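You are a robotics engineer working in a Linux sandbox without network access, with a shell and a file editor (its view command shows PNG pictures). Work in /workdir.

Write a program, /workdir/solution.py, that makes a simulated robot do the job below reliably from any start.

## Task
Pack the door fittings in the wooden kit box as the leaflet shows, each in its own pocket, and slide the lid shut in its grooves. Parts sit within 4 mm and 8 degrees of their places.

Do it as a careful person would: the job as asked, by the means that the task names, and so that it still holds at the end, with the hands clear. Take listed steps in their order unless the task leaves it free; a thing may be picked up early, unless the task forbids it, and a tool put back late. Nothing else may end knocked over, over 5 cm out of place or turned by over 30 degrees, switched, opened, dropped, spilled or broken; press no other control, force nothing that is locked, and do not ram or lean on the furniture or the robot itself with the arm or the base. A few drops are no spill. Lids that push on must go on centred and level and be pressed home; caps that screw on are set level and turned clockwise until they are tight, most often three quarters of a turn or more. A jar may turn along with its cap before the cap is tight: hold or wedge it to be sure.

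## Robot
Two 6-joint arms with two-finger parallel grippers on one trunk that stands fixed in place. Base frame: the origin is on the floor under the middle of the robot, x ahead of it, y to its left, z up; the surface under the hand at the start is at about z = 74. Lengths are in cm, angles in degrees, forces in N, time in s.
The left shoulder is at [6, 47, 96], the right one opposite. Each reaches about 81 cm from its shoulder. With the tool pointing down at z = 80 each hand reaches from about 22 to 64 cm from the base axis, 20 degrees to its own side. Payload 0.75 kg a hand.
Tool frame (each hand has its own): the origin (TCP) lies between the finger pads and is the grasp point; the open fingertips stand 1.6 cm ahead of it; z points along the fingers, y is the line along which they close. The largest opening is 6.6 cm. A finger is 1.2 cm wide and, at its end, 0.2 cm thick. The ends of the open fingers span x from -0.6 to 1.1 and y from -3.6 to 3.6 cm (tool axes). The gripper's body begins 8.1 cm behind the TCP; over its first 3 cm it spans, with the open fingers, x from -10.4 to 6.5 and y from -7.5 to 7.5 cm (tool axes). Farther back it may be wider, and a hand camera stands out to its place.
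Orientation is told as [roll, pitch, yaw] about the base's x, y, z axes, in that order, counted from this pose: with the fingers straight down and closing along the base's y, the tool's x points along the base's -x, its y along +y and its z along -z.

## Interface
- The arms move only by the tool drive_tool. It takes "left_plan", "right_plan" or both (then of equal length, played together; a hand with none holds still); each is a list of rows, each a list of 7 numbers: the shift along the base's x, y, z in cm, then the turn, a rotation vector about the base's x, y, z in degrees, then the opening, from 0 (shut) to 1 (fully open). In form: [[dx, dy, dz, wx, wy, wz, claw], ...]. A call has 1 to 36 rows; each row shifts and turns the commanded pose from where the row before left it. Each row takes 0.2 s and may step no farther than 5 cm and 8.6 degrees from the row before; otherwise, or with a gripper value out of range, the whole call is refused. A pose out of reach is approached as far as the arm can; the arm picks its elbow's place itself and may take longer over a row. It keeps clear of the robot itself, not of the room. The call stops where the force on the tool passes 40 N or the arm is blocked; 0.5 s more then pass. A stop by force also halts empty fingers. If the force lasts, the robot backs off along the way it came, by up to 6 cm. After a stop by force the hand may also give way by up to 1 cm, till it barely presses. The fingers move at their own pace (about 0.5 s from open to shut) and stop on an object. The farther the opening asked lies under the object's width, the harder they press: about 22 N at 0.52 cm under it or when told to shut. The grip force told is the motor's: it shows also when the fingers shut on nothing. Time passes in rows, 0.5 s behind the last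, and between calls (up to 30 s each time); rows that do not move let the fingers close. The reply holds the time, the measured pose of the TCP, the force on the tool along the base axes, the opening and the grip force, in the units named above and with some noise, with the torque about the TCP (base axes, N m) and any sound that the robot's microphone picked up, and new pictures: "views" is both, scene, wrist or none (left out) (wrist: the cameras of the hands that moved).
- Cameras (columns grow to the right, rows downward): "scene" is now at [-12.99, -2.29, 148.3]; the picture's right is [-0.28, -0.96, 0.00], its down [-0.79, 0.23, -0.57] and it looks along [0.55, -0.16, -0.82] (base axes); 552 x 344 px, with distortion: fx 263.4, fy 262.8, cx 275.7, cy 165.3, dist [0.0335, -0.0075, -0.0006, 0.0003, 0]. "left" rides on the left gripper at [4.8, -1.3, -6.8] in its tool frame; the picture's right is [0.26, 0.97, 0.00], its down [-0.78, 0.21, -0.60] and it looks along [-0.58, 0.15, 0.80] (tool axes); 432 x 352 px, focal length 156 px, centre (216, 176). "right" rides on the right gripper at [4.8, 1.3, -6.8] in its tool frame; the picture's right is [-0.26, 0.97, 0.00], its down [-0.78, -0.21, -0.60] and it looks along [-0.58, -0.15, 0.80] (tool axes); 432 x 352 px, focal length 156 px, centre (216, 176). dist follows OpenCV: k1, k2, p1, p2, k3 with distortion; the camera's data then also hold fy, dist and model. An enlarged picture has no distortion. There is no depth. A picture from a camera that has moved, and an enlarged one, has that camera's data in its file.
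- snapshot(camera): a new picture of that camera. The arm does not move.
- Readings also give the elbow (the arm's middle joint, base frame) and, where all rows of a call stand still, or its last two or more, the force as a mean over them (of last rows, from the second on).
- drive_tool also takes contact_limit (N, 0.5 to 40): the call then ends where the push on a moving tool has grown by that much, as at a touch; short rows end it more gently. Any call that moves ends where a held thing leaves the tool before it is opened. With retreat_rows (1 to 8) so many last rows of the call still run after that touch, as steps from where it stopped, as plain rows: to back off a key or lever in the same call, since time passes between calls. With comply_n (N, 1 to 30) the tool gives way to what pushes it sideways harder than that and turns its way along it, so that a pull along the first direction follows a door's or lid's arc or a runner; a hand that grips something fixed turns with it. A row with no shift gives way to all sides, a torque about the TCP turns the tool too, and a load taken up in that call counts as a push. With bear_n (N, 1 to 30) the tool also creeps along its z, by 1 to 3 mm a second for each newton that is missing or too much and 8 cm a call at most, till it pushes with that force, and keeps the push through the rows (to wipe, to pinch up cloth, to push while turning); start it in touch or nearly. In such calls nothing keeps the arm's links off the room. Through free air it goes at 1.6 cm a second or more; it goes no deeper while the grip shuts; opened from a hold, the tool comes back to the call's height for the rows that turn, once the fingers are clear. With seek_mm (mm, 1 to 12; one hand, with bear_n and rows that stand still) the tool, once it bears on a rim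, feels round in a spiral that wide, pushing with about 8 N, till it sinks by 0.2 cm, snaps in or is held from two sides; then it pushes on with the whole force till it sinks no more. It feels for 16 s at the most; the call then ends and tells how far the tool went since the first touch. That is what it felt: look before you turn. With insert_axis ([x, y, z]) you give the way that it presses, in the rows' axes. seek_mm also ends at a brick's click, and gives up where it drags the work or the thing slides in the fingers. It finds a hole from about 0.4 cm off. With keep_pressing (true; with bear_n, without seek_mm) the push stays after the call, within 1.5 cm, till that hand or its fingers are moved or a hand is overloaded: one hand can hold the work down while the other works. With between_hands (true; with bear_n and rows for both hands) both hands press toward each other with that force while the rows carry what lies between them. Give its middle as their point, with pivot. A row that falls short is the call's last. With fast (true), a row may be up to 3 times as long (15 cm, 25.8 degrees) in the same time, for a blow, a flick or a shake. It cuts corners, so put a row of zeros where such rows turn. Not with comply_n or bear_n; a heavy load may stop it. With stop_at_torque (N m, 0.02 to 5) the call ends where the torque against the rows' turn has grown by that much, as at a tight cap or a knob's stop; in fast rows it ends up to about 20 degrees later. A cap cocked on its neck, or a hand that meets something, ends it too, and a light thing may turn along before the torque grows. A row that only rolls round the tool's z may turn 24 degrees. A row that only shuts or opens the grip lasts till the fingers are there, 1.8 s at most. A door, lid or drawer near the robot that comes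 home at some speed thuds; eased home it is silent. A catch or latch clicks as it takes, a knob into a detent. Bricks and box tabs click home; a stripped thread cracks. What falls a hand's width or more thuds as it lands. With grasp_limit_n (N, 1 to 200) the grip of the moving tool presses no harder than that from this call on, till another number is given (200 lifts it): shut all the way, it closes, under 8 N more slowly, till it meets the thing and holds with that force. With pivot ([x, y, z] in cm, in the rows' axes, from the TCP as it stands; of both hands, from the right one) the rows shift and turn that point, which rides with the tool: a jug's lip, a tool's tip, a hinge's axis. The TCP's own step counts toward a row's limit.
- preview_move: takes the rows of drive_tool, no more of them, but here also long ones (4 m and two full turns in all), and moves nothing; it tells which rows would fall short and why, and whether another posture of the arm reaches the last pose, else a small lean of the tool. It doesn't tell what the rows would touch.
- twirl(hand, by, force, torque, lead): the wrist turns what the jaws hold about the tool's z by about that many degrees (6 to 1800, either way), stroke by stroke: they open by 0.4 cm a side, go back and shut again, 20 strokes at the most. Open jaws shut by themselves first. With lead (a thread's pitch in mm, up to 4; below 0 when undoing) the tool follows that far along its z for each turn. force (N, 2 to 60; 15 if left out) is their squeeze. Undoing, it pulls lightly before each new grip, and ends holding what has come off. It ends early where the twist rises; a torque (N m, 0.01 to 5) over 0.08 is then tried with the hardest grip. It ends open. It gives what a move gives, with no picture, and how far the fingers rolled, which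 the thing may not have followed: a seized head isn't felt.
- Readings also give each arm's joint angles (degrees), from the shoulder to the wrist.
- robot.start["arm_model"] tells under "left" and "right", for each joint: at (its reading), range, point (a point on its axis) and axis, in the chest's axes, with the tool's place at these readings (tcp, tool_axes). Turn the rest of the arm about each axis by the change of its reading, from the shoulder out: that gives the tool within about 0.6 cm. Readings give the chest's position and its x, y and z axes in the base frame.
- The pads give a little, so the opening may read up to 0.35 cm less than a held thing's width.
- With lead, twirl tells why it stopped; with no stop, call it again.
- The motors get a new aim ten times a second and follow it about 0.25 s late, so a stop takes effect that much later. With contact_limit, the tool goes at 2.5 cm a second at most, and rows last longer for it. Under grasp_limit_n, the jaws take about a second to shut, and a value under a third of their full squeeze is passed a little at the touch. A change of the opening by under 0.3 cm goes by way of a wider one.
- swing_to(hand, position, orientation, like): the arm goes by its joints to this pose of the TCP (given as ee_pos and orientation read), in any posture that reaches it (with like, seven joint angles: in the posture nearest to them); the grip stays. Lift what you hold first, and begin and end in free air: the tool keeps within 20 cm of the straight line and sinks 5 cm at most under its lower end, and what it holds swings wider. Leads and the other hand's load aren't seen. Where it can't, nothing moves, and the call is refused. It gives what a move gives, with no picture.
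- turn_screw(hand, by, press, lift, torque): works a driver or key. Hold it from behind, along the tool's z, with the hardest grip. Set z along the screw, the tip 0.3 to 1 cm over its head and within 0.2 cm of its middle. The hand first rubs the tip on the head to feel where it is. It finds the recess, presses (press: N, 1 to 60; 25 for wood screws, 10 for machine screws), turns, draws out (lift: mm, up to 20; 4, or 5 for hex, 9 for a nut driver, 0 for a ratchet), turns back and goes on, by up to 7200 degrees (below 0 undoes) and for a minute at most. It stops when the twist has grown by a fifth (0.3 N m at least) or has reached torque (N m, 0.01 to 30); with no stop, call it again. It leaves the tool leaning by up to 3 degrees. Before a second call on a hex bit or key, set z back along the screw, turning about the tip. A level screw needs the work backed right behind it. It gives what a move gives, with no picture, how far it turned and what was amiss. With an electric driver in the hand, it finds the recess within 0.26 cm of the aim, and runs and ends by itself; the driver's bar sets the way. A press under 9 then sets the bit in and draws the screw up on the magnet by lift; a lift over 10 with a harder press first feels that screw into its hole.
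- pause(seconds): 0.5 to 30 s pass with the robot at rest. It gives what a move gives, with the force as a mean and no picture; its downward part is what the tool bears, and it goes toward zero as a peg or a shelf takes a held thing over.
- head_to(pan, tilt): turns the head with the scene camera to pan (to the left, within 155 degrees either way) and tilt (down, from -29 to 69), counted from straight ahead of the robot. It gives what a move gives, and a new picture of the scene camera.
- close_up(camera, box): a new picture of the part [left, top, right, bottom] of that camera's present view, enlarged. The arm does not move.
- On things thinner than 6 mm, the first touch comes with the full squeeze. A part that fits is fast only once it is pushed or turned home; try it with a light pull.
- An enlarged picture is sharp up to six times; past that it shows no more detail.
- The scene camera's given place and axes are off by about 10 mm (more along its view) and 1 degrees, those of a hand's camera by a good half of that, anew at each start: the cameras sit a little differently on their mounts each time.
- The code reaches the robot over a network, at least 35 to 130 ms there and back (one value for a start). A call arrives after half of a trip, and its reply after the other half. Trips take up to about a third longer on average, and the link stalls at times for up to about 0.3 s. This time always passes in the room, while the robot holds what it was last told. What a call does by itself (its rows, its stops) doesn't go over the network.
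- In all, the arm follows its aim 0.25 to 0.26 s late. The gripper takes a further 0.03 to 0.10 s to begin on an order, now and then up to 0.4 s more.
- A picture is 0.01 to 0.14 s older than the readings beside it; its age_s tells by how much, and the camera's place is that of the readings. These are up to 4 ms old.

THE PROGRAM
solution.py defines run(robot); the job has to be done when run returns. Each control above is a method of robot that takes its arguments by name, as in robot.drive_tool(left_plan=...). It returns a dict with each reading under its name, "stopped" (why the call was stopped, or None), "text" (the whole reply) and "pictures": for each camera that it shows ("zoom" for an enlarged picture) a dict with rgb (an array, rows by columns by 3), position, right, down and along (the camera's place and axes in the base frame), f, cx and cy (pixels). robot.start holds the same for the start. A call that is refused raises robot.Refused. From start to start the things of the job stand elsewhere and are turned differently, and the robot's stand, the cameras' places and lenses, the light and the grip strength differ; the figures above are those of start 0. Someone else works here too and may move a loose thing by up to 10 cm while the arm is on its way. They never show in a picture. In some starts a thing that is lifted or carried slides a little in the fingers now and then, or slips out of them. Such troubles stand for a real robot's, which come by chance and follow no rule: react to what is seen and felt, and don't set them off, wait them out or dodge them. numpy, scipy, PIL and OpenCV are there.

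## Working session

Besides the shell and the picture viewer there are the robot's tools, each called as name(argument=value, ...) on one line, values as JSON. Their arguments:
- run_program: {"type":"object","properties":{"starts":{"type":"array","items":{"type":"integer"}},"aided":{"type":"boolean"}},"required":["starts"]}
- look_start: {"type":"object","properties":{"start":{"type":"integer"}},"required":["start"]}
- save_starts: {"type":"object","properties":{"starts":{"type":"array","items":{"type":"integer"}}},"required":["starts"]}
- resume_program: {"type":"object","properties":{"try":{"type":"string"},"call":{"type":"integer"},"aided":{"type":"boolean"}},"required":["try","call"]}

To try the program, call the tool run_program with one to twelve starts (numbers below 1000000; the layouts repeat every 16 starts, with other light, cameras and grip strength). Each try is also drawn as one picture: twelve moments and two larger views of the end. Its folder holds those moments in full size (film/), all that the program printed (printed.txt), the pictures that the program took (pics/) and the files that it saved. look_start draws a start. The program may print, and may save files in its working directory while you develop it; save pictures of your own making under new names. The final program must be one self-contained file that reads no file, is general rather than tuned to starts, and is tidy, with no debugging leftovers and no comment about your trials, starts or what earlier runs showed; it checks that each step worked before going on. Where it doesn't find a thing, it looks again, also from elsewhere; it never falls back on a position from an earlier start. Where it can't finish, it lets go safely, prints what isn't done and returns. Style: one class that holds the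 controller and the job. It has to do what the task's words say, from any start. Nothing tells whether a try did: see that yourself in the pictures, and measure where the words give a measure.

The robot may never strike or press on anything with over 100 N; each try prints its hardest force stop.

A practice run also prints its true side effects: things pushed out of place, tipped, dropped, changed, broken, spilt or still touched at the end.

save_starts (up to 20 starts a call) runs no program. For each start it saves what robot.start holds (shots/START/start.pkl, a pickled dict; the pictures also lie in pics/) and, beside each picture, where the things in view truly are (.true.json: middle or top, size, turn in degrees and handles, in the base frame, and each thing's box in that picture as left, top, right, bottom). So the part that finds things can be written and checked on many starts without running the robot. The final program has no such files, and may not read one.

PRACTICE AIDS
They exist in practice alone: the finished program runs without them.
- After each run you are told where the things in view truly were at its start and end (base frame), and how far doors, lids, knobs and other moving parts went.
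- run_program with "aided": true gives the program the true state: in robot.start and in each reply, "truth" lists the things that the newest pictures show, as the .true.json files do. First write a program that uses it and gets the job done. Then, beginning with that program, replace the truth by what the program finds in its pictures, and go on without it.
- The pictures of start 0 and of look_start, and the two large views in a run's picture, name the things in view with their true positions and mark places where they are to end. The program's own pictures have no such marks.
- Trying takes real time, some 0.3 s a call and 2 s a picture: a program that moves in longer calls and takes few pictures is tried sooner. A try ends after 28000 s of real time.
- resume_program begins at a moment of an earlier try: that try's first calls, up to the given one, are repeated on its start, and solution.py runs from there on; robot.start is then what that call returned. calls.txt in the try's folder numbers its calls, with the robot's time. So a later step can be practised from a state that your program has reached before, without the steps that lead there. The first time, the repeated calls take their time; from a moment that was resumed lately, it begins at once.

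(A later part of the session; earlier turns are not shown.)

```bash
cd /workdir && cat src/h_control.py src/i_survey.py exp/dev.py exp/e6.py
```

```text
# ---------------------------------------------------------------- the controller and the job

class Trouble(Exception):
    """A step did not go as it should."""


def eased(length, pace):
    """The parts of a way that are done after each row, with a gentle start and a gentler end."""
    done = [0.0]
    while done[-1] < length:
        done.append(done[-1] + min(pace, 0.4 * pace + done[-1], 0.55 * (length - done[-1]) + 0.06 * pace))
    return np.minimum(np.array(done[1:] or [1.0]) / max(length, 1e-9), 1.0)


class KitPacker:
    """Drives the robot through the job."""
    SAFE_Z = TABLE_Z + BOX_TOP + 1.6

    def __init__(self, robot):
        self.robot = robot
        self.left, self.right = self.arms = [Arm(side, robot.start) for side in ('left', 'right')]
        self.calibration = Calibration(self.arms)
        self.whole = self.table = self.clutter = self.picture = None
        self.things, self.missed, self.scene_error = [], [], np.eye(4)

    def only(self, kind):
        for thing in self.things:
            if thing.kind is kind:
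                return thing
        raise Trouble(f'the {kind.name} is not to be seen')

    def other(self, arm):
        return self.right if arm is self.left else self.left

    @property
    def box(self):
        return self.only(BOX)

    @property
    def lid(self):
        return self.only(LID)

    # ------------------------------------------------------------ moving

    def send(self, arm, aims, look=False, **options):
        """Leads the arm's aim through rows of joints. Returns the robot's last reply."""
        rows, poses = [], arm.forward(np.vstack([arm.aim, aims]))
        for here, there in zip(poses, poses[1:]):
            step = gap(there, here)
            parts = int(max(norm(step[:3]) / 4.95, norm(step[3:]) / 8.5)) + 1
            rows += [[*map(float, step / parts), arm.claw]] * parts
        arm.aim = aims[-1]
        for first in range(0, len(rows), 36):
            views = 'wrist' if look and first + 36 >= len(rows) else 'none'
            reply = self.robot.drive_tool(**{arm.side + '_plan': rows[first:first + 36]}, views=views, **options)
            for each in self.arms:
                each.read(reply)
            if reply['stopped']:
                arm.aim = arm.joints + arm.sag(arm.joints)
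                break
        self.picture = reply['pictures'].get(arm.side)
        return reply

    def follow(self, arm, path, free=True, opening=None, **options):
        """Takes the true joints along a path, leading each by its friction.

        Unless the way is free, something may hold the tool back. The jaws go to a new opening first.
        """
        left_at, ways, aims = arm.joints, np.zeros(6), []
        if opening is not None and abs(opening - 6.6 * arm.claw) > 0.05:
            arm.claw, aims = min(opening / 6.6, 1.0), [arm.aim] * 3
        for joints in path - arm.offsets:
            moving = np.abs(joints - left_at) > STILL
            ways = np.where(moving, np.sign(joints - left_at), ways)
            left_at = np.where(moving, joints, left_at)
            aims.append(joints + arm.sag(joints) + ways * arm.play(joints))
        start = arm.joints
        stopped = self.send(arm, np.array(aims), **options)['stopped']
        if stopped:
            raise Trouble(stopped)
        if free:
            arm.reckon_aim(np.where(np.abs(arm.joints - start) > STILL, ways, 0))

    def line(self, arm, goal, pace=3.0, start=None):
        """True joints along the straight way of the tool to a pose."""
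        start = arm.pose if start is None else start
        step = gap(goal, start)
        parts = eased(max(norm(step[:3]), 0.56 * norm(step[3:])), pace)
        return arm.inverse(np.array([arm.raised(nudged(start, part * step), 0) for part in parts]))

    def arc(self, arm, goal, start):
        """True joints along the way on which they all turn evenly and the tool does not dip."""
        ends = arm.inverse(np.array([start, goal]))
        sketch = arm.forward(ends[0] + np.outer(np.linspace(0, 1, 13), ends[1] - ends[0]))
        steps = np.array([gap(b, a) for a, b in zip(sketch, sketch[1:])])
        parts = eased(12 * max(norm(steps[:, :3]).max(), 0.56 * norm(steps[:, 3:]).max()), 4.3)
        poses = arm.forward(ends[0] + np.outer(parts, ends[1] - ends[0]))
        poses[:, 2, 3] = start[2, 3] + parts * (goal[2, 3] - start[2, 3])
        return arm.inverse(np.array([arm.raised(pose, 0) for pose in poses]))

    def aloft(self, arm, pose):
        """A tool pose raised till the hand and its load clear all that stands on the table."""
        height = self.SAFE_Z + (2 if arm.load is not None and not arm.load.kind.small else 0)
        return shifted(pose, UP * max(height - arm.skin(pose)[:, 2].min(), 0))

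    def travel(self, arm, goal, **options):
        """Takes the tool up, over and down to a pose."""
        start, over = self.aloft(arm, arm.pose), self.aloft(arm, goal)
        legs = [self.line(arm, start)] if start[2, 3] > arm.pose[2, 3] + 0.3 else []
        legs.append(self.arc(arm, arm.raised(over, 0), arm.raised(start, 0)))
        if over[2, 3] > goal[2, 3] + 0.01:
            legs.append(self.line(arm, goal, start=over))
        self.follow(arm, np.vstack(legs), **options)

    def settle(self, arm, goal, within):
        """Corrects small misses of a pose, till they are within those given for the tool's axes or it is held up."""
        above = np.inf
        for _ in range(3):
            miss = gap(goal, arm.pose)
            if (np.abs(miss[:3] @ goal[:3, :3]) < within).all() or miss[2] < -0.8:
                return
            if 0.1 < 0.7 * above < -miss[2] or (miss[2] < 0 and arm.force[2] > 13):
                return
            above = -miss[2] if miss[2] < -0.1 else np.inf
            self.follow(arm, self.line(arm, goal, 1.5))

    def set_opening(self, arm, opening):
        """Moves the jaws while the arm pushes in no direction."""
        arm.claw = float(np.clip(opening / 6.6, 0, 1))
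        return self.send(arm, np.array([arm.joints + arm.sag(arm.joints)] * 2))

    def park(self, arm):
        """Takes a hand out of the way, and out of the scene camera's view of the table."""
        place = (20, 48, 106) if arm is self.left else (-4, -86, 103)
        if norm(arm.pose[:3, 3] - place) > 4:
            self.travel(arm, frame(place, tool_axes(heading(place - arm.shoulder))))

    # ------------------------------------------------------------ looking

    def look(self, arm):
        """The hand camera's view, from the picture that came with the last move or from a new one."""
        if self.picture is None:
            self.send(arm, np.array([arm.aim]), look=True)
        picture, self.picture = self.picture, None
        return View(picture, arm.camera)

    def look_closer(self, arm, wide, point, zoom):
        """An enlarged picture around a point of a wide view."""
        half = wide.size / (2 * zoom)
        middle = np.clip(wide.project(point), half, wide.size - half)
        box = [int(round(edge)) for edge in np.r_[middle - half, middle + half]]
        return View(self.robot.close_up(camera=arm.side, box=box)['pictures']['zoom'], wide.pose)

    def backdrop(self, arm, thing, correction=np.eye(4)):
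        """The shapes and poses of all that may hide a thing from a hand camera, or stand behind it."""
        scene = [(other.kind.shape, correction @ other.pose) for other in self.things
                 if other is not thing and other is not arm.load and norm(other.place - thing.place) < 26]
        if arm.load not in (None, thing):
            scene.append((arm.load.kind.shape, arm.pose @ arm.held))
        return scene + [(fingers_shape(arm.opening), arm.pose)]

    def overview(self):
        """A sharp view of the work table, pieced together from enlarged pictures of the scene camera."""
        for arm in self.arms:
            self.park(arm)
        wide = View(self.robot.head_to(pan=-14, tilt=50)['pictures']['scene'])
        pixels = np.clip(wide.project(block(22, 80, -54, 50, TABLE_Z, TABLE_Z + 4)), 0, wide.size)
        (left, top), (right, bottom) = pixels.min(0), pixels.max(0)
        focal, size = 3 * wide.focal[0], 3 * wide.size
        grid = (np.moveaxis(np.indices(size[::-1])[::-1], 0, -1) + 0.5 - size / 2) / focal
        points = carry(wide.pose, np.dstack([grid, np.ones(size[::-1])]))
        soft = wide.sample(wide.project(points), wide.rgb)
        rgb = soft.copy()
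        columns, rows = np.linspace(left, right, 3), np.linspace(top, bottom, 3)
        for x0, x1 in zip(columns, columns[1:]):
            for y0, y1 in zip(rows, rows[1:]):
                box = np.clip([x0 - 3, y0 - 3, x1 + 3, y1 + 3], 0, np.tile(wide.size, 2))
                reply = self.robot.close_up(camera='scene', box=[int(edge) for edge in box])
                tile = View(reply['pictures']['zoom'], wide.pose)
                pixels = grid * tile.focal + tile.centre
                shown = tile.inside(pixels, 2)
                sharp = tile.sample(pixels, tile.rgb)
                rgb[shown] = (sharp * blurred(soft, shown, 30) / (blurred(sharp, shown, 30) + 0.1))[shown]
        return View({'rgb': rgb, 'f': focal, 'cx': size[0] / 2, 'cy': size[1] / 2}, wide.pose @ self.scene_error)

    def align(self, view, things):
        """Learns how the scene camera truly sits, from things whose poses the hand cameras have measured."""
        fits = [Fit([view.around(thing.corners, 60)], thing.kind.shape, seen,
                    spread_about(view.pose, seen, (1, 1, 1.5, 1, 1, 1))) for thing, seen in things]
        floor = np.diag(np.repeat([0.05, 0.1], 3) ** 2)
        weights = [np.linalg.inv(np.linalg.cholesky(4 * np.linalg.inv(fit.information + np.eye(6)) + floor))
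                   for fit in fits]

        def misses(error):
            change = view.pose @ inv(nudged(view.pose, error))
            return np.concatenate([error / 1.5] + [weight @ gap(change @ thing.pose, fit.pose)
                                                   for (thing, _), fit, weight in zip(things, fits, weights)])

        error = least_squares(misses, np.zeros(6), loss='soft_l1').x
        self.scene_error = inv(view.pose) @ nudged(view.pose, error)

    def lacking(self, kind):
        wanted = sum(other is kind for other, _ in SEATS) if kind.small else 1
        return wanted - sum(thing.kind is kind for thing in self.things)

    def take_stock(self, top, kinds, any_way_up=False):
        """Checks the known things of some kinds against a view, and looks for those that are lacking."""
        for thing in sorted(self.things, key=lambda thing: (thing.kind.small, thing.seat is None)):
            if thing.kind in kinds and thing.seat is None and not top.hides(thing) and not top.confirms(thing):
                self.things.remove(thing)
            elif thing.kind.small <= kinds[0].small:
                top.explain(thing.kind.shape, thing.pose, thing.kind is RACK or any_way_up and thing.kind is BOX)
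        for kind in kinds:
            self.things += top.find(kind, self.lacking(kind), any_way_up)
        if not self.lacking(BOX):
            self.move_box(self.box.pose)

    def move_box(self, pose):
        """Takes note of where the box stands. The parts in it go along with it."""
        self.box.pose = flat(*pose[:2, 3], TABLE_Z, yaw_of(pose))
        for thing in self.things:
            if thing.seat is not None:
                thing.pose = self.box.pose @ thing.seat

    def chart(self):
        """Maps what stands in the hands' way besides the known things."""
        for thing in self.things:
            self.whole.explain(thing.kind.shape, thing.pose)
        self.table, self.clutter = self.whole.with_values(self.whole.table), self.whole.with_values(self.whole.heights())
        spots = self.clutter.spots()
        for arm in self.arms:
            x, y, z = arm.shoulder
            self.clutter.values[(spots[..., 0] < x + 11) & (np.abs(spots[..., 1]) < abs(y) + 14.5)] = z - 12.5

    def survey(self, parts=True, any_way_up=False):
        """Takes stock of the whole table with the scene camera. Returns the view."""
        view = self.overview()
        self.whole = TopView(view, (8, -125), (90, 58), 0.25)
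        self.take_stock(self.whole, LARGE)
        if parts:
            top = TopView(view, (18, -68), (84, 52), 0.15, self.whole.with_values(self.whole.table))
            self.take_stock(top, SMALL, any_way_up)
        self.chart()
        for kind in (BOX, LID):
            self.search(kind)
        return view

    def search(self, kind, places=None):
        """Looks down from the hands' cameras, at one place after another, till nothing of a kind is lacking."""
        everywhere = [(50, 38), (40, -6), (58, 20), (58, -30), (36, -42), (33, 22), (58, -4), (58, -50)]
        for place in places or sorted(everywhere, key=lambda place: (place[1] > 10) != (kind in (SCREW, SPACER))):
            if not self.lacking(kind):
                break
            arm = self.left if place[1] > 0 else self.right
            self.park(self.other(arm))
            middle = np.array(place[:2])
            way = unit(middle - arm.shoulder[:2])
            tool = frame((*(middle - 3 * way), 90 if kind.small else 104), tool_axes(heading(way)))
            self.travel(arm, arm.raised(tool, 0), opening=6.6, look=True)
            half, cell = (18, 0.15) if kind.small else (40, 0.25)
            top = TopView(self.look(arm), middle - (half, half + 10), middle + half, cell, self.table)
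            top.explain(fingers_shape(arm.opening), arm.pose, margin=60)
            self.take_stock(top, (kind,), True)
            self.chart()
import sys, pickle, time, json, os, io, traceback
np.set_printoptions(suppress=True,precision=2,linewidth=190)
CFG=json.load(open('/workdir/dev.json'))
OUT=open('out.txt','w'); os.makedirs('dbg',exist_ok=True)
class Rec:
    def __init__(s,robot): s.r=robot; s.start=robot.start; s.Refused=robot.Refused; s.log=[]; s.n=0; s.last=robot.start; s.truth=robot.start.get('truth')
    def __getattr__(s,n):
        f=getattr(s.r,n)
        def g(**kw):
            r=f(**kw); s.n+=1; s.log.append((s.n,n,kw,{k:v for k,v in r.items() if k!='pictures'}))
            if 'left_ee_pos' in r: s.last=r
            if r.get('truth'): s.truth=r['truth']
            if r['stopped']: say('  STOP',r['stopped'])
            return r
        return g
R=None
def say(*a): print(f"[{R.n} {R.last['t']:.0f}]",*a,file=OUT); OUT.flush()
KINDS=[BOX,LID,RACK,SCREW,GUIDE,DISC,STOP,WAX,SPACER]
class PK(pickle.Pickler):
    def persistent_id(s,o):
        if isinstance(o,Kind): return ('k',KINDS.index(o))
        if isinstance(o,type) and globals().get(o.__name__) is o and o.__module__==__name__: return ('c',o.__name__)
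class UP_(pickle.Unpickler):
    def persistent_load(s,p): return KINDS[p[1]] if p[0]=='k' else globals()[p[1]]
def small(v): return dict({k:x for k,x in v.picture.items() if k!='rgb'},rgb=np.clip(v.rgb+.5,0,255).astype(np.uint8)),v.pose
_Fit=Fit; FITS=[0]
class Fit(_Fit):
    def __init__(s,views,shape,guess,spread,others=(),**kw):
        t0=time.process_time(); super().__init__(views,shape,guess,spread,others,**kw); FITS[0]+=1
        name=lambda sh:next((KINDS.index(k) for k in KINDS if k.shape is sh),None)
        n=name(shape); s.tag=f"{R.n:03d}_{FITS[0]:03d}_{'fingers' if n is None else KINDS[n].name.split()[-1]}"
        if CFG.get('fits',1) and tuple(views[0].size)==views[0].picture['rgb'].shape[1::-1] and views[0].size[0]<600 and sys._getframe(1).f_code.co_name!='fitted':
            op=lambda sh:2*sh.pieces[0].corners[:,1].min()
            pickle.dump(([small(v) for v in views],n if n is not None else float(op(shape)),guess,s.spread,[(name(sh) if name(sh) is not None else float(op(sh)),p) for sh,p in others],s.pose),open(f'dbg/{s.tag}.pkl','wb'))
            say('    fit',s.tag,f'{s.share:.2f}',s.found,gap(s.pose,guess))
def kind_of(t): return ([x for x in KINDS if x.name in t['name']]+[None])[0]
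def slim(w):
    w=copy.copy(w); w.view=w.rgb=None; w.scene=[]; w.points=np.float32(w.points); w.values=np.uint8(w.values); w.light=None; return w
def checkpoint(k,*extra):
    PK(open(f'dbg/ck{R.n}.pkl','wb')).dump(({a:(slim(b) if a=='whole' else b) for a,b in k.__dict__.items() if a not in('robot','picture')},extra)); say('CK',R.n,*[e for e in extra if isinstance(e,(str,int))])
def traced(name,show=None):
    f=getattr(KitPacker,name)
    def g(self,*a,**kw):
        r=f(self,*a,**kw)
        if show: say('  '+name,show(self,r,*a))
        return r
    setattr(KitPacker,name,g)
tilt=lambda T:int(angle_between(T[:3,2],-UP))
traced('grip',lambda s,r,arm,th,seen,m:f"{th.kind.name} at {th.place} {arm.side} cost {m.cost:.1f} tilt {tilt(arm.pose)} final {m.final} op {m.opening:.1f}->{arm.opening} held-plan {gap(arm.held,inv(m.grip))}")
traced('settle',lambda s,r,arm,goal,*a:f"miss(tool) {gap(goal,arm.pose)[:3]@goal[:3,:3]} {gap(goal,arm.pose)[3:]}")
_ov=KitPacker.overview
def _overview(self,*a):
    v=_ov(self,*a); p,pose=small(v); cv2.imwrite(f'dbg/over{R.n}.png',p.pop('rgb')[:,:,::-1]); pickle.dump((p,pose),open(f'dbg/over{R.n}.pkl','wb')); return v
KitPacker.overview=_overview
def true_of(k,thing):
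    T=[t for t in (R.truth or []) if kind_of(t) is thing.kind]
    return min(T,key=lambda t:norm(np.array(t['centre'])-thing.place)) if T else None
def report(k):
    o=[]
    for th in k.things:
        t=true_of(k,th)
        if t and th.seat is None:
            e=norm((th.place-t['centre'])[:2]); o.append(f"{th.kind.name.split()[-1]}:{e:.1f}"+(str(th.place) if e>1.5 else ''))
    say('stock',' '.join(o),'lacking',[(x.name,k.lacking(x)) for x in KINDS if k.lacking(x)])
def told_true(s,r,arm,th,seat,*a):
    t=true_of(s,th); bx=true_of(s,s.box); o=f"{th.kind.name} seated {th.seat is not None}"
    if t and bx: o+=f" TRUE {carry(inv(flat(*bx['centre'][:2],74,bx['yaw'])),t['centre'])-seat[:3,3]} yaw {wrap(t['yaw']-bx['yaw']):.0f} tilt {t['tilt']}"
    return o
traced('inspect',told_true)
traced('lid_spot',lambda s,r:f"{r[:2,3]} {yaw_of(r):.0f} inland {s.inland().at(r[:3,3]):.1f} room {s.elbow_room(s.lid).at(carry(r,LID.shape.corners)).min():.1f}")
traced('set_down',lambda s,r,arm,goal:f"{goal[:3,3]} {yaw_of(goal):.0f}")
traced('search',lambda s,r,kind,*a:f"{kind.name} lacking {s.lacking(kind)}")
_T=Trouble
class Trouble(_T):
    def __init__(s,m):
        super().__init__(m); say('TROUBLE',m,'in',[f.name for f in traceback.extract_stack()[-5:-1]])
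def blank(R):
    if not CFG.get('ck'): return KitPacker(R)
    k=KitPacker.__new__(KitPacker); k.robot=R; k.picture=None; return k
def resume(k):
    d,extra=UP_(open(CFG['ck'],'rb')).load(); k.__dict__.update(d); [setattr(t,'seat',min((x for _,x in SEATS),key=lambda x:norm(x[:3,3]-t.seat[:3,3]))) for t in k.things if t.seat is not None]; R.n=int(CFG['ck'].split('ck')[-1][:-4]); return extra
def run(robot):
    global R
    R=Rec(robot); t0=time.time()
    try: main(R)
    except BaseException: say(traceback.format_exc()[-900:]); print('EXC',traceback.format_exc()[-150:])
    finally: pickle.dump(R.log,open('dbg/log.pkl','wb')); say('END real',round(time.time()-t0),'cpu',round(time.process_time()))
_sink=KitPacker.sink
def sink(s,arm,tool,rim,lowest):
    h=gap(arm.pose,tool); n=R.n; r=_sink(s,arm,tool,rim,lowest); t=true_of(s,arm.load); bx=true_of(s,s.box)
    say('  sink',arm.load.kind.name.split()[-1],r,R.n-n,'hover',h[:2],'end',gap(arm.pose,tool),f'rim {rim:.2f} lift {lowest}','Fz',arm.force[2],'tilt',t and t['tilt']); return r
KitPacker.sink=sink
_sits=KitPacker.sits
def sits(kind,pose,seat,*a):
    r=_sits(kind,pose,seat,*a); j=1 if kind is SCREW else 2; say('  sits',r,pose[:3,3]-seat[:3,3],int(wrap(angle_between(pose[:3,j],seat[:3,j]),180))); return r
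KitPacker.sits=staticmethod(sits)
def main(R):
    k=blank(R); first=0
    if CFG.get('ck'): first=resume(k)[1]
    else:
        k.persist(k.calibrate); say('cal',k.box.place,k.lid.place); report(k); checkpoint(k,'lid',-2)
        first=-2
    if first<-1: k.persist(k.set_lid_aside); checkpoint(k,'draw',-1)
    if first<0: k.persist(k.draw_box); report(k)
    for i,(kind,seat) in list(enumerate(SEATS))[max(first,0):CFG.get('last',14)]:
        checkpoint(k,'pack',i); k.persist(k.pack,kind,seat)
    for a in k.arms: k.park(a)
    checkpoint(k,'lid',14)
```

```bash
cd /workdir && cat src/c_things.py src/f_planning.py
```

```text
BOX_TOP, LEDGE, FOAM_TOP, FLOOR = 6.86, 5.57, 2.0, 0.67
SPACER_SPOTS = [(-11.2 + 4.6 * i, 5.5) for i in range(4)]
DISC_SPOTS = [(1.2, -5.3), (6.3, -5.3)]
SCREW_SPOTS = [-11.8 + 2.8 * i for i in range(4)]
PINCH = np.array([0.35, 0.0, 1.35])
SLACK = 0.6


def box_shape():
    """The box about the middle of its base: x along it, y towards its back wall."""
    pockets = [(circle(x, y, 1.36), FLOOR) for x, y in SPACER_SPOTS]
    pockets += [(circle(x, y, 1.76), 1.26) for x, y in DISC_SPOTS]
    pockets += [(circle(10.0, 5.3, 1.61), FLOOR), (rectangle(10.04, 12.56, -7.46, -2.94), FLOOR),
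                (rectangle(-13.6, -1.63, -4.58, -1.83), 0.88)]
    stop = np.array([[-1.86, -1.26], [1.86, -1.26], [1.86, -0.78], [2.88, -0.78],
                     [2.88, 0.78], [1.86, 0.78], [1.86, 1.26], [-1.86, 1.26]])
    pockets += [(stop + [2.2, 0.2], FLOOR), (stop * [-1, 1] + [10.4, 0.2], FLOOR)]
    for x in SCREW_SPOTS:
        pockets += [(rectangle(x - 0.515, x + 0.515, -1.83, 0.38), 1.54),
                    (rectangle(x - 0.515, x + 0.515, -6.74, -4.58), 1.54),
                    (rectangle(x - 0.88, x + 0.88, -7.54, -6.74), 1.1)]
    walls = [block(-14, 14, 8.5, 9.4, 0, BOX_TOP), block(-14, 14, -9.4, -8.5, 0, LEDGE)]
    for side in (1, -1):
        walls += [block(14 * side, 15 * side, -9.4, 9.4, 0, LEDGE),
                  block(14.55 * side, 15 * side, -9.4, 9.4, LEDGE, BOX_TOP),
                  block(14 * side, 14.55 * side, -6.6, 9.4, LEDGE, BOX_TOP)]
    return Shape([Solid(wall, 'wood') for wall in walls] + [Foam(14, 8.5, FOAM_TOP, FLOOR, pockets)], 0.3)


def lid_shape():
    corner = np.array([[14.45, 8.42], [13.97, 8.9]])
    board = np.vstack([corner, corner[::-1] * [-1, 1], -corner, -corner[::-1] * [-1, 1]])
    return Shape([Solid(prism(board, 0, 0.6), 'wood'), Solid(block(-4.9, 4.9, -0.8, 0.8, 0.6, 2.4), 'walnut')], 0.3)


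def rack_shape():
    bars = [(-4.85, -1.2, 2.0), (-1.2, 1.8, 0.6), (1.8, 4.8, 2.0)]
    return Shape([Solid(block(-7.3, 7.3, y0, y1, 0, top), 'wood') for y0, y1, top in bars], 0.25)


def screw_shape():
    pieces = [turned([(-3.8, 0.82), (-3.22, 0.82)], 6), turned([(-3.22, 0.445), (-0.5, 0.445)], 12, 15),
              turned([(-0.5, 0.4), (3.08, 0.4), (3.8, 0.03)], 12, 15)]
    return Shape([Solid(piece[:, [0, 2, 1]], 'black') for piece in pieces], 0.15)


def guide_shape():
    pieces = [Solid(block(-1.2, 1.2, -2.2, 2.2, -1.7, -1.3), 'metal'),
              Solid(block(-0.24, 0.24, -2.19, 2.19, -1.3, 1.7), 'metal')]
    holes = [Solid(prism(circle(0.78 * side, 1.2 * side, 0.225, 16), -1.7, -1.295), 'hole') for side in (1, -1)]
    return Shape(pieces + holes, 0.15, shiny=True)


def disc_shape():
    return Shape([Solid(turned([(-0.9, 1.6), (-0.78, 1.705), (0.78, 1.705), (0.9, 1.61)], 32), 'white'),
                  Solid(turned([(-0.905, 0.296), (0.905, 0.296)], 12), 'black')], 0.15)


def stop_shape():
    body = [bevelled(-2.3, 1.29, y0, y1, -1.8, top, 0.065)
            for y0, y1, top in ((-1.2, 1.2, -0.18), (-1.2, -0.37, 1.8), (0.37, 1.2, 1.8))]
    bumper = turned([(1.29, 0.705), (2.0, 0.705), (2.3, 0.51)], 16)[:, [2, 0, 1]] - 0.9 * UP
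    return Shape([Solid(piece, 'black') for piece in body] + [Solid(bumper, 'red')], 0.15)


def wax_shape():
    return Shape([Solid(turned([(-2.3, 1.4), (-2.14, 1.55), (0.5, 1.55), (1.0, 1.05)], 32), 'yellow'),
                  Solid(turned([(1.0, 1.052), (2.21, 1.052), (2.3, 0.96)], 24), 'black')], 0.15)


def spacer_shape():
    return Shape([Solid(turned([(-1.9, 1.19), (-1.79, 1.303), (1.79, 1.303), (1.9, 1.19)], 24), 'black'),
                  Solid(turned([(-1.905, 0.548), (1.905, 0.548)], 16), 'hole')], 0.15)


def finger_section(z):
    """The corners of a finger's cut at a place along the tool; y counts outward from the gap."""
    x0, x1, outer = (np.interp(z, (-8, -5, -2, 1.49), values) for values in (
        (-3.0, -2.54, -1.43, -0.14), (2.7, 2.14, 1.51, 0.84), (3.0, 2.96, 1.76, 0.18)))
    return np.c_[rectangle(x0, x1, 0.104 * (1.5 - z), outer), np.full(4, z)]


def fingers_shape(opening):
    ring = circle(1.43, -5.14, 1.4, 12)
    knuckle = np.vstack([np.c_[ring[:, 0], np.full(12, y), ring[:, 1]] for y in (0.6, 2.7)] + [finger_section(-8)])
    blades = [np.vstack([finger_section(z) for z in ends]) for ends in ((1.49, -2), (-2, -5))]

    def pair(corners, look):
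        return [Solid((corners + [0, opening / 2, 0]) * [1, side, 1], look) for side in (1, -1)]

    return Shape(pair(blades[0], 'finger') + pair(blades[1], 'finger'), 0.12, bare=pair(knuckle, 'unknown'))


def hand_points():
    """Points on the shut hand's lower skin, and the way that each goes for a centimetre of opening."""
    cuts = [finger_section(z) for z in (1.49, 1.0, 0.4, -0.3, -1.1, -2, -3, -4, -5, -6.4)]
    finger = np.vstack(cuts + [(cut[2:3] + cut[3:]) / 2 for cut in cuts])
    body = []
    for x0, x1, half, z in ((-3.8, 3.8, 8.0, -7.5), (4.0, 7.0, 2.8, -6.2), (-10.9, -4.5, 2.8, -7.5),
                            (-10.9, 4.5, 2.8, -12.5), (-3.8, 3.8, 8.0, -11.5)):
        rim = np.c_[rectangle(x0, x1, -half, half), np.full(4, z)]
        body += [rim, dotted(zip(rim, np.roll(rim, 1, 0)), 1.0 if z > -10 else 3.0)[0]]
    points = np.vstack([finger, finger * [1, -1, 1]] + body)
    ways = np.zeros_like(points)
    ways[:2 * len(finger), 1] = np.repeat([0.5, -0.5], len(finger))
    return points, ways


HAND_POINTS, HAND_WAYS = hand_points()


def hand_at(openings):
    return HAND_POINTS + np.multiply.outer(openings, HAND_WAYS)


class Kind:
    """A sort of thing: its shape, how it may be gripped, how it can lie, and the turns that leave it as it was.

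    A pinch is a point, the line along which the fingers close there, the width, and a cost.
    The first rest is the usual one.
    """

    def __init__(self, name, shape, pinches=(), rests=((0, 0, 0),), turns=((0, 0, 0),), axis=None):
        self.name, self.shape, self.axis = name, shape, axis
        self.turns = np.array([frame(axes=rot(turn)) for turn in turns])
        if axis == 2:
            self.turns = np.array([flat(0, 0, 0, yaw) @ turn for turn in self.turns for yaw in range(0, 360, 15)])
        self.rests = [frame(-UP * (shape.corners @ rot(rest)[2]).min(), rot(rest)) for rest in rests]
        self.radius = norm(shape.corners[:, :2]).max()
        self.small = self.radius < 5
        grips = [(self.grip(point, line * side, swing), width, cost)
                 for point, line, width, cost in pinches for side in ((1,) if axis == 2 else (1, -1))
                 for swing in (range(-180, 180, 10) if len(rests) > 1 else range(-60, 61, 10))]
        if axis == 1:
            grips = [(shifted(grip, -grip[:3, 2] * sunk), width, cost + 4 * sunk) for grip, width, cost in grips
                     if (sunk := self.sunk(grip, width)) < 0.5]
        grips = [grip for grip in grips if not self.fouls(*grip[:2])]
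        self.grips, self.widths, self.costs = (np.array([grip[k] for grip in grips]) for k in range(3))

    @staticmethod
    def grip(point, line, swing):
        """The tool's pose in the thing's frame when it pinches a point."""
        along = rot(line * swing) @ unit(line * line[2] - UP)
        axes = np.c_[np.cross(line, along), line, along]
        return frame(point - axes @ PINCH, axes)

    def sunk(self, grip, width):
        """How far a grip must draw back for the fingertips just to touch the table."""
        tool = self.rests[0] @ grip
        return max((carry(tool, hand_at(width + SLACK))[:, 2].min() + 0.17) / tool[2, 2], 0)

    def fouls(self, grip, width):
        points = carry(grip, hand_at(width + 0.2))
        return any(piece.holds(points, 0.03).any() for piece in self.shape.pieces if isinstance(piece, Solid))

    def yaws(self, pose, step):
        """The turns about the upright, a step apart, that make the thing look different from its present pose."""
        if self.axis == 2:
            return range(0, 1 if abs(pose[2, 2]) > 0.98 else 180 if len(self.turns) > 24 else 360, step)
        return range(0, 360 // len(self.turns) if pose[2, 2] > 0.98 else 360, step)

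    def levelled(self, pose):
        """The same pose, spun about the thing's own round axis till its x lies level."""
        if self.axis is None or abs(pose[2, self.axis]) > 0.98:
            return pose
        axis = pose[:3, self.axis]
        x = unit(np.cross(axis, UP))
        return frame(pose[:3, 3], np.c_[x, axis, np.cross(x, axis)] if self.axis == 1 else
                     np.c_[x, np.cross(axis, x), axis])


X, Y = np.eye(3)[:2]
HALF_TURN = ((0, 0, 0), (0, 0, 180))
FLIP = ((0, 0, 0), (180, 0, 0))
ON_SIDE = ((0, 0, 0), (90, 0, 0))
BOX = Kind('box', box_shape(), [((x, y, z - 1.5), Y, 0.9, abs(x)) for x in (-1.5, 0, 1.5)
                                for y, z in ((-8.95, LEDGE), (8.95, BOX_TOP))])
LID = Kind('lid', lid_shape(), [((0, 0, 1.2), Y, 1.6, 0)], turns=HALF_TURN)
RACK = Kind('screw rest', rack_shape())
SCREW = Kind('coach screw', screw_shape(), axis=1, rests=((-2.2, 0, 0),), pinches=[
    (rot((0, roll, 0)) @ (0, y, -0.25), rot((0, roll, 0)) @ X, 0.85, 0.8 * abs(y - 0.4))
    for y in (-2.1, -1.2, -0.3, 0.4, 1.3, 2.2) for roll in (-35, -28, -20, -10, 0, 10, 20, 28, 35)])
GUIDE = Kind('floor guide', guide_shape(), turns=HALF_TURN, rests=((0, 0, 0), (0, 107, 0)),
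             pinches=[((0, 0, 0.5), X, 0.5, 0), ((0, 0, 1.0), X, 0.5, 0.5), ((0, 0, 0.6), Y, 4.4, 2.0)])
DISC = Kind('anti-jump disc', disc_shape(), [((0, 0, 0.3), X, 3.4, 0)], ON_SIDE, FLIP, axis=2)
STOP = Kind('track stop', stop_shape(), rests=((0, 0, 0), (90, 0, 0), (-90, 0, 0), (0, -90, 0), (180, 0, 0)),
            pinches=[((-0.5, 0, 0.2), Y, 2.4, 0), ((-0.5, 0.75, 0.8), X, 3.6, 2.0), ((-0.5, -0.75, 0.8), X, 3.6, 2.0)])
WAX = Kind('wax pot', wax_shape(), [((0, 0, -0.2), X, 3.1, 0), ((0, 0, 1.55), X, 2.14, 1.0)],
           ON_SIDE + ((180, 0, 0),), axis=2)
SPACER = Kind('wall spacer', spacer_shape(), [((0, 0, 0.2), X, 2.6, 0), ((0, 0, 0.9), X, 2.6, 0.5)],
              ON_SIDE, FLIP, axis=2)

# The seats of the parts in the box, in the order of the leaflet.
SEATS = ([(SCREW, flat(x, -3.64, 2.0, 0)) for x in SCREW_SPOTS]
         + [(GUIDE, flat(11.3, -5.2, 2.35, 0))] + [(DISC, flat(x, y, 2.13, 0)) for x, y in DISC_SPOTS]
         + [(STOP, flat(2.7, 0.2, 2.45, 0)), (STOP, flat(9.9, 0.2, 2.45, 180))]
         + [(WAX, flat(10.0, 5.3, 2.95, 0))] + [(SPACER, flat(x, y, 2.55, 0)) for x, y in SPACER_SPOTS])
LARGE, SMALL = (LID, BOX, RACK), (WAX, DISC, STOP, SPACER, SCREW, GUIDE)


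class Thing:
    """A thing on the table. A packed part has a seat, its pose in the box."""

    def __init__(self, kind, pose):
        self.kind, self.pose, self.seat = kind, pose, None

    @property
    def place(self):
        return self.pose[:3, 3]

    @property
    def corners(self):
        return carry(self.pose, self.kind.shape.corners)


# ---------------------------------------------------------------- planning

class Chart:
    """Values on a grid of the table; rows run along x and columns along y."""

    def __init__(self, low, high, cell, value):
        self.low, self.cell = np.array(low, float), cell
        self.values = np.full(np.ceil((np.array(high) - self.low) / cell).astype(int), value, np.float32)

    def cells(self, points):
        cells = ((np.asarray(points)[..., :2] - self.low) / self.cell).astype(int)
        return tuple(np.clip(cells[..., k], 0, self.values.shape[k] - 1) for k in (0, 1))

    def at(self, points):
        return self.values[self.cells(points)]

    def with_values(self, values):
        chart = Chart(self.low, self.low, self.cell, 0)
        chart.values = values
        return chart

    def spots(self):
        return self.low + self.cell * (np.moveaxis(np.indices(self.values.shape), 0, -1) + 0.5)


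class Ground(Chart):
    """The heights of all that stands round a place, to tell how much room a hand would have."""
    MARGINS = np.array([0.1, 0.25, 0.45, 0.7, 1.1])

    def __init__(self, things, clutter, middle, half=20.0, cell=0.1):
        super().__init__(middle[:2] - half, middle[:2] + half, cell, 0)
        spots = self.spots()
        self.values[:] = clutter.at(spots)
        for thing in things:
            for piece in thing.kind.shape.pieces:
                rows, columns = self.cells(carry(thing.pose, piece.corners))
                part = np.s_[rows.min():rows.max() + 1, columns.min():columns.max() + 1]
                tops = piece.tops(thing.pose, spots[part].reshape(-1, 2))
                self.values[part] = np.maximum(self.values[part], tops.reshape(spots[part].shape[:2]))
        self.grown = [cv2.dilate(self.values, cv2.getStructuringElement(cv2.MORPH_ELLIPSE, (size, size)))
                      for size in 2 * np.round(self.MARGINS / cell).astype(int) + 1]

    def room(self, tools, openings):
        """The margin that the hand keeps at each of many poses; zero where it would hit something."""
        points = hand_at(openings) @ tools[:, :3, :3].transpose(0, 2, 1) + tools[:, None, :3, 3]
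        cells, room = self.cells(points), np.zeros(len(tools))
        for margin, heights in zip(self.MARGINS, self.grown):
            room[(points[..., 2] > heights[cells] - 0.2).all(1)] = margin
        return room

    def lift(self, points):
        """How far points must rise to clear everything below and beside them."""
        return (self.grown[-1][self.cells(points)] - points[:, 2]).max()


class Site:
    """Places where a thing may be, and what each grip would cost there with each arm.

    poses holds one row for each place, of poses that all count as the same.
    """

    def __init__(self, arms, poses, grips, widths, ground, fussy=1.0):
        tools = poses[:, :, None] @ grips
        tilt = np.degrees(np.arccos(np.clip(-tools[..., 2, 2], -1, 1)))
        roll = np.degrees(np.arcsin(np.minimum(np.abs(tools[..., 2, 1]), 1)))
        usable = (tilt < 62) & (roll < 38)
        strains = np.full((len(arms),) + usable.shape, np.inf)
        strains[:, usable] = [arm.strain(tools[usable]) for arm in arms]
        usable &= strains.min(0) < 1
        rooms = np.zeros(usable.shape)
        rooms[usable] = ground.room(tools[usable], np.broadcast_to(widths, usable.shape)[usable] + SLACK)
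        alike = np.array([np.einsum('...ij,ij', tools[..., :3, :3], arm.pose[:3, :3]) for arm in arms])
        costs = (4 * strains ** 2 + 0.2 * (3 - alike) + fussy * (tilt / 25) ** 2 + (roll / 18) ** 2
                 + 0.6 / np.maximum(rooms, 0.01) - 0.5)
        costs[(strains >= 1) | (rooms == 0)] = np.inf
        self.poses, self.widths, self.rooms = poses, widths, rooms
        self.choices, self.costs = costs.argmin(2), costs.min(2)

    def pose(self, arm, place, grip):
        return self.poses[place, self.choices[arm, place, grip]]

    def room(self, arm, place, grip):
        return self.rooms[place, self.choices[arm, place, grip], grip]


class Move:
    """The first leg of the cheapest way from a start to an end, by way of stages where a thing is gripped anew."""
    REGRIP = 7.0

    def __init__(self, arms, kind, start, end, stages=()):
        sites = [end] + list(stages)
        costs = np.concatenate([site.costs for site in sites], 1)
        places = [(site, place) for site in sites for place in range(len(site.poses))]
        staged = np.array([site is not end for site, _ in places])
        onward = np.where(staged, np.inf, 0.0)
        for _ in range(4 if stages else 0):
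            by_grip = (costs + onward[:, None]).min(1, keepdims=True) + kind.costs
            onward = np.where(staged, (costs + by_grip).min((0, 2)) + self.REGRIP, 0.0)
        total = start.costs + kind.costs + costs + onward[:, None]
        arm, place, grip = np.unravel_index(total.argmin(), total.shape)
        site, place = places[place]
        self.cost, self.arm, self.final = total.min(), arms[arm], site is end
        self.grip, self.width = kind.grips[grip], kind.widths[grip]
        self.start, self.goal = start.pose(arm, 0, grip), site.pose(arm, place, grip)
        spare = start.room(arm, 0, grip) * (0.4 if abs((self.start @ self.grip)[2, 1]) > 0.1 else 1.0)
        self.opening = min(start.widths[grip] + SLACK + spare, 6.6)
```

```bash
cd /workdir && cat src/a_geometry.py src/e_arm.py
```

```text
"""Packs the door fittings into the kit box as the leaflet shows and slides the lid shut.

Lengths are in cm and angles in degrees. Poses are 4 x 4 matrices.
"""
import contextlib
import copy

import cv2
import numpy as np
from scipy import ndimage
from scipy.optimize import least_squares
from scipy.spatial import ConvexHull
from scipy.spatial.transform import Rotation

TABLE_Z = 74.0
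UP = np.array([0.0, 0.0, 1.0])


# ---------------------------------------------------------------- geometry

def rot(vector):
    return Rotation.from_rotvec(np.radians(vector)).as_matrix()


def rotvec(matrix):
    return np.degrees(Rotation.from_matrix(matrix[:3, :3]).as_rotvec())


def frame(place=(0, 0, 0), axes=None):
    pose = np.eye(4)
    pose[:3, 3] = place
    if axes is not None:
        pose[:3, :3] = axes
    return pose


def flat(x, y, z, yaw):
    return frame((x, y, z), rot((0, 0, yaw)))


def inv(pose):
    return frame(-pose[:3, :3].T @ pose[:3, 3], pose[:3, :3].T)


def carry(pose, points):
    return np.asarray(points, float) @ pose[:3, :3].T + pose[:3, 3]


def shifted(pose, shift):
    return frame(pose[:3, 3] + shift, pose[:3, :3])


def nudged(pose, step):
    """The pose shifted by step[:3] and turned about its own origin by step[3:]."""
    return frame(pose[:3, 3] + step[:3], rot(step[3:]) @ pose[:3, :3])


def gap(goal, pose):
    """The step that nudges pose onto goal."""
    return np.r_[goal[:3, 3] - pose[:3, 3], rotvec(goal[:3, :3] @ pose[:3, :3].T)]


def spread_about(pivot, pose, sizes):
    """Nudges of a pose, as columns, that come of shifts along and turns about the axes of a pivot."""
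    shifts, turns = pivot[:3, :3] * sizes[:3], pivot[:3, :3] * sizes[3:]
    swings = np.cross(np.radians(turns.T), pose[:3, 3] - pivot[:3, 3]).T
    return np.block([[shifts, swings], [np.zeros((3, 3)), turns]])


def heading(vector):
    return np.degrees(np.arctan2(vector[1], vector[0]))


def yaw_of(pose):
    return heading(pose[:3, 0])


def angle_between(a, b):
    return np.degrees(np.arccos(np.clip(np.dot(a, b) / norm(a) / norm(b), -1, 1)))


def wrap(angle, period=360.0):
    return (angle + period / 2) % period - period / 2


def norm(vectors):
    return np.linalg.norm(vectors, axis=-1)


def unit(vectors):
    return vectors / np.maximum(norm(vectors), 1e-9)[..., None]


def circle(x, y, radius, corners=32, phase=0.0):
    turn = np.radians(phase) + np.arange(corners) * 2 * np.pi / corners
    return np.c_[x + radius * np.cos(turn), y + radius * np.sin(turn)]


def rectangle(x0, x1, y0, y1):
    return np.array([[x0, y0], [x1, y0], [x1, y1], [x0, y1]], float)


def prism(outline, z0, z1):
    return np.vstack([np.c_[outline, np.full(len(outline), z)] for z in (z0, z1)])


def block(x0, x1, y0, y1, z0, z1):
    return prism(rectangle(x0, x1, y0, y1), z0, z1)


def bevelled(x0, x1, y0, y1, z0, z1, bevel):
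    return np.vstack([block(x0 + x, x1 - x, y0 + y, y1 - y, z0 + z, z1 - z) for x, y, z in bevel * (1 - np.eye(3))])


def turned(profile, corners=24, phase=0.0):
    """Corners of a round piece about z, from pairs of (z, radius)."""
    return np.vstack([np.c_[circle(0, 0, r, corners, phase), np.full(corners, z)] for z, r in profile])


def dotted(segments, spacing):
    """Points spread along line segments, and the direction at each."""
    points, ways = [], []
    for a, b in segments:
        count = max(1, int(round(norm(b - a) / spacing)))
        points.append(a + np.outer((np.arange(count) + 0.5) / count, b - a))
        ways.append(np.tile(unit(b - a), (count, 1)))
    return np.vstack(points), np.vstack(ways)


# ---------------------------------------------------------------- arms

STILL = np.array([0.025, 0.05, 0.07, 0.1, 0.08, 0.15])


def spins(axis, angles):
    """Turns about one of the three axes, for an array of angles."""
    cos, sin = np.cos(np.radians(angles)), np.sin(np.radians(angles))
    i, j = (axis + 1) % 3, (axis + 2) % 3
    turns = np.zeros(np.shape(angles) + (3, 3))
    turns[..., axis, axis] = 1
    turns[..., i, i], turns[..., i, j], turns[..., j, i], turns[..., j, j] = cos, -sin, sin, cos
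    return turns


class Arm:
    """The geometry of an arm, its state, and what has been learned of its errors.

    Its joints are the bearing, the rise of the upper arm, the bend of the elbow, and the roll,
    bend and roll of the wrist. The true joints are the read ones plus offsets. A joint moves only
    when its aim leads it by sag plus or minus play, which is how the friction shows.
    """
    TOOL = np.array([[0.0, 0, 1], [0, 1, 0], [-1, 0, 0]])
    DOWN = np.diag([-1.0, 1, -1])

    def __init__(self, side, start):
        model = start['arm_model'][side]
        points = np.array(model['point'])
        self.side, self.sign = side, 1 if side == 'left' else -1
        self.shoulder = points[1] + start['chest position']
        self.upper, self.fore = norm(points[3] - points[1]), norm(points[5] - points[3])
        self.hand = norm(model['tcp'] - points[5])
        self.offsets = np.zeros(6)
        self.read(start)
        self.lowest_rise = self.joints[1] - (model['range'][1][1] - model['at'][1])
        self.aim, self.claw = self.joints + self.sag(self.joints), 1.0
        self.load, self.held, self.width = None, None, None
        self.told_mount = inv(self.pose) @ told_pose(start['pictures'][side])
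        self.mount = self.told_mount

    def read(self, reply):
        axes = Rotation.from_euler('xyz', reply[self.side + '_orientation'], degrees=True).as_matrix()
        self.joints = self.inverse(frame(reply[self.side + '_ee_pos'], axes @ self.DOWN))
        self.opening, self.force = reply[self.side + '_opening'], np.array(reply[self.side + '_wrist_force'])

    @property
    def pose(self):
        return self.forward(self.joints + self.offsets)

    @property
    def camera(self):
        return self.pose @ self.mount

    def skin(self, tool):
        """Points on the hand and on what it holds, with the tool at a pose."""
        load = [] if self.load is None else [carry(self.held, self.load.kind.shape.corners)]
        return carry(tool, np.vstack([hand_at(self.opening)] + load))

    def forward(self, joints):
        bearing, rise, elbow, roll, bend, spin = np.moveaxis(joints, -1, 0)
        upper, fore = spins(2, bearing) @ spins(1, -rise), spins(2, bearing) @ spins(1, elbow - rise)
        hand = fore @ spins(0, roll) @ spins(1, bend) @ spins(0, spin)
        poses = np.tile(np.eye(4), np.shape(bearing) + (1, 1))
        poses[..., :3, :3] = hand @ self.TOOL
        poses[..., :3, 3] = (self.shoulder + self.upper * upper[..., 0] + self.fore * fore[..., 0]
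                             + self.hand * hand[..., 0])
        return poses

    def inverse(self, poses):
        """The joints for tool poses; a pose out of reach gives a straight elbow."""
        wrist = poses[..., :3, 3] - self.hand * poses[..., :3, 2] - self.shoulder
        bearing = np.degrees(np.arctan2(wrist[..., 1], wrist[..., 0]))
        elbow = np.arccos(np.clip((norm(wrist) ** 2 - self.upper ** 2 - self.fore ** 2)
                                  / (2 * self.upper * self.fore), -1, 1))
        rise = np.degrees(np.arctan2(wrist[..., 2], norm(wrist[..., :2]))
                          + np.arctan2(self.fore * np.sin(elbow), self.upper + self.fore * np.cos(elbow)))
        fore = spins(2, bearing) @ spins(1, np.degrees(elbow) - rise)
        hand = np.swapaxes(fore, -1, -2) @ poses[..., :3, :3] @ self.TOOL.T
        rest = np.degrees([elbow, np.arctan2(hand[..., 1, 0], -hand[..., 2, 0]),
                           np.arccos(np.clip(hand[..., 0, 0], -1, 1)),
                           np.arctan2(hand[..., 0, 1], hand[..., 0, 2])])
        return np.stack([bearing, rise, *rest], -1)

    def strain(self, poses):
        """Zero for poses well within reach, one at the border of what may be asked, more beyond."""
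        _, rise, elbow, roll, bend, spin = np.moveaxis(self.inverse(poses), -1, 0)
        return np.max([0 * rise, (45 - elbow) / 23, (elbow - 135) / 15, (self.lowest_rise + 7.3 - rise) / 6,
                       (np.abs(roll) - 50) / 50, (35 - bend) / 23, (bend - 108) / 12,
                       (np.abs(spin) - 140) / 25], axis=0)

    def raised(self, pose, height):
        """The pose lifted to at least a height, and drawn in as far as the reach asks."""
        pose = shifted(pose, UP * max(height - pose[2, 3], 0))
        wrist = pose[:3, 3] - self.hand * pose[:3, 2] - self.shoulder
        reach = np.sqrt((0.982 * (self.upper + self.fore)) ** 2 - wrist[2] ** 2)
        return shifted(pose, unit(wrist * [1, 1, 0]) * min(reach - norm(wrist[:2]), 0))

    @staticmethod
    def sag(joints):
        upper, fore = np.cos(np.radians([joints[1], joints[1] - joints[2]]))
        return np.array([0, 1.1 * upper + 0.45 * fore, -0.45 * fore, 0, 0, 0])

    @staticmethod
    def play(joints):
        return np.array([0.11, 0.85 + 0.35 * np.cos(np.radians(joints[1])), 0.42, 0.16, 0.18, 0.15])

    def reckon_aim(self, ways):
        """Infers the aim, which drifts, from where the free joints rest after being pushed the given ways."""
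        middle, play = self.joints + self.sag(self.joints), self.play(self.joints)
        self.aim = np.where(ways, middle + ways * play, np.clip(self.aim, middle - play, middle + play))


def tool_axes(yaw, lean=0.0):
    """The tool pointing down, turned by yaw; a lean above zero tips the hand towards its camera."""
    return rot((0, 0, yaw)) @ rot((0, -lean, 0)) @ Arm.DOWN


class Calibration:
    """Finds the joint offsets and camera mounts of both arms from their sights of things on the table."""
    PRIOR = np.array([1.2, 1.2, 1.2, 2.0, 2.0, 2.0, 0.6, 0.6, 0.6, 0.7, 0.7, 0.7])
    NOISE = np.array([0.03, 0.03, 0.04, 0.12, 0.12, 0.12])
    FINGER_NOISE = np.array([0.05, 0.04, 0.07, 0.35, 0.35, 0.15])

    def __init__(self, arms):
        self.arms = arms
        self.errors = np.zeros((len(arms), 12))
        self.marks, self.sights, self.mount_sights = [], [], []

    def mark(self, pose):
        """Starts a landmark, a thing that stays where it is for a while."""
        self.marks.append([pose[0, 3], pose[1, 3], yaw_of(pose)])
        return len(self.marks) - 1

    def place(self, mark):
        x, y, yaw = self.marks[mark]
        return flat(x, y, TABLE_Z, yaw)

    def add(self, arm, mark, fit):
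        doubt = 4 * np.linalg.inv(fit.information + 1e-3 * np.eye(6))
        lever = np.eye(6)
        lever[:3, 3:] = np.radians(np.cross(np.eye(3), arm.pose[:3, 3] - fit.pose[:3, 3])).T
        doubt = lever @ doubt @ lever.T + np.diag(self.NOISE ** 2)
        self.sights.append((self.arms.index(arm), mark, arm.joints, inv(fit.pose) @ arm.camera,
                            np.linalg.inv(np.linalg.cholesky(doubt))))

    def add_fingers(self, arm, fit):
        self.mount_sights.append((arm, inv(fit.pose) @ arm.camera, np.diag(1 / self.FINGER_NOISE)))

    def misses(self, values):
        errors, marks = values[:self.errors.size].reshape(self.errors.shape), values[self.errors.size:].reshape(-1, 3)
        which, mark, joints, cameras, weights = (np.array(column) for column in zip(*self.sights))
        places = np.array([flat(x, y, TABLE_Z, yaw) for x, y, yaw in marks])
        misses = [(errors / self.PRIOR).ravel(), (marks - self.marks).ravel() / 20]
        for index, arm in enumerate(self.arms):
            mount, own = nudged(arm.told_mount, errors[index, 6:]), which == index
            misses += [weight @ gap(seen, mount) for other, seen, weight in self.mount_sights if other is arm]
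            if own.any():
                seen = places[mark[own]] @ cameras[own] @ inv(mount)
                reckoned = arm.forward(joints[own] + errors[index, :6])
                turn = Rotation.from_matrix(seen[:, :3, :3] @ reckoned[:, :3, :3].transpose(0, 2, 1))
                steps = np.c_[seen[:, :3, 3] - reckoned[:, :3, 3], np.degrees(turn.as_rotvec())]
                misses.append(np.einsum('nij,nj->ni', weights[own], steps).ravel())
        return np.concatenate(misses)

    def solve(self):
        start = np.r_[self.errors.ravel(), np.ravel(self.marks)]
        rough = least_squares(self.misses, start, loss='soft_l1', f_scale=2.5, max_nfev=15)
        self.errors = rough.x[:self.errors.size].reshape(self.errors.shape)
        self.marks = rough.x[self.errors.size:].reshape(-1, 3).tolist()
        for arm, errors in zip(self.arms, self.errors):
            arm.offsets, arm.mount = errors[:6], nudged(arm.told_mount, errors[6:])
```

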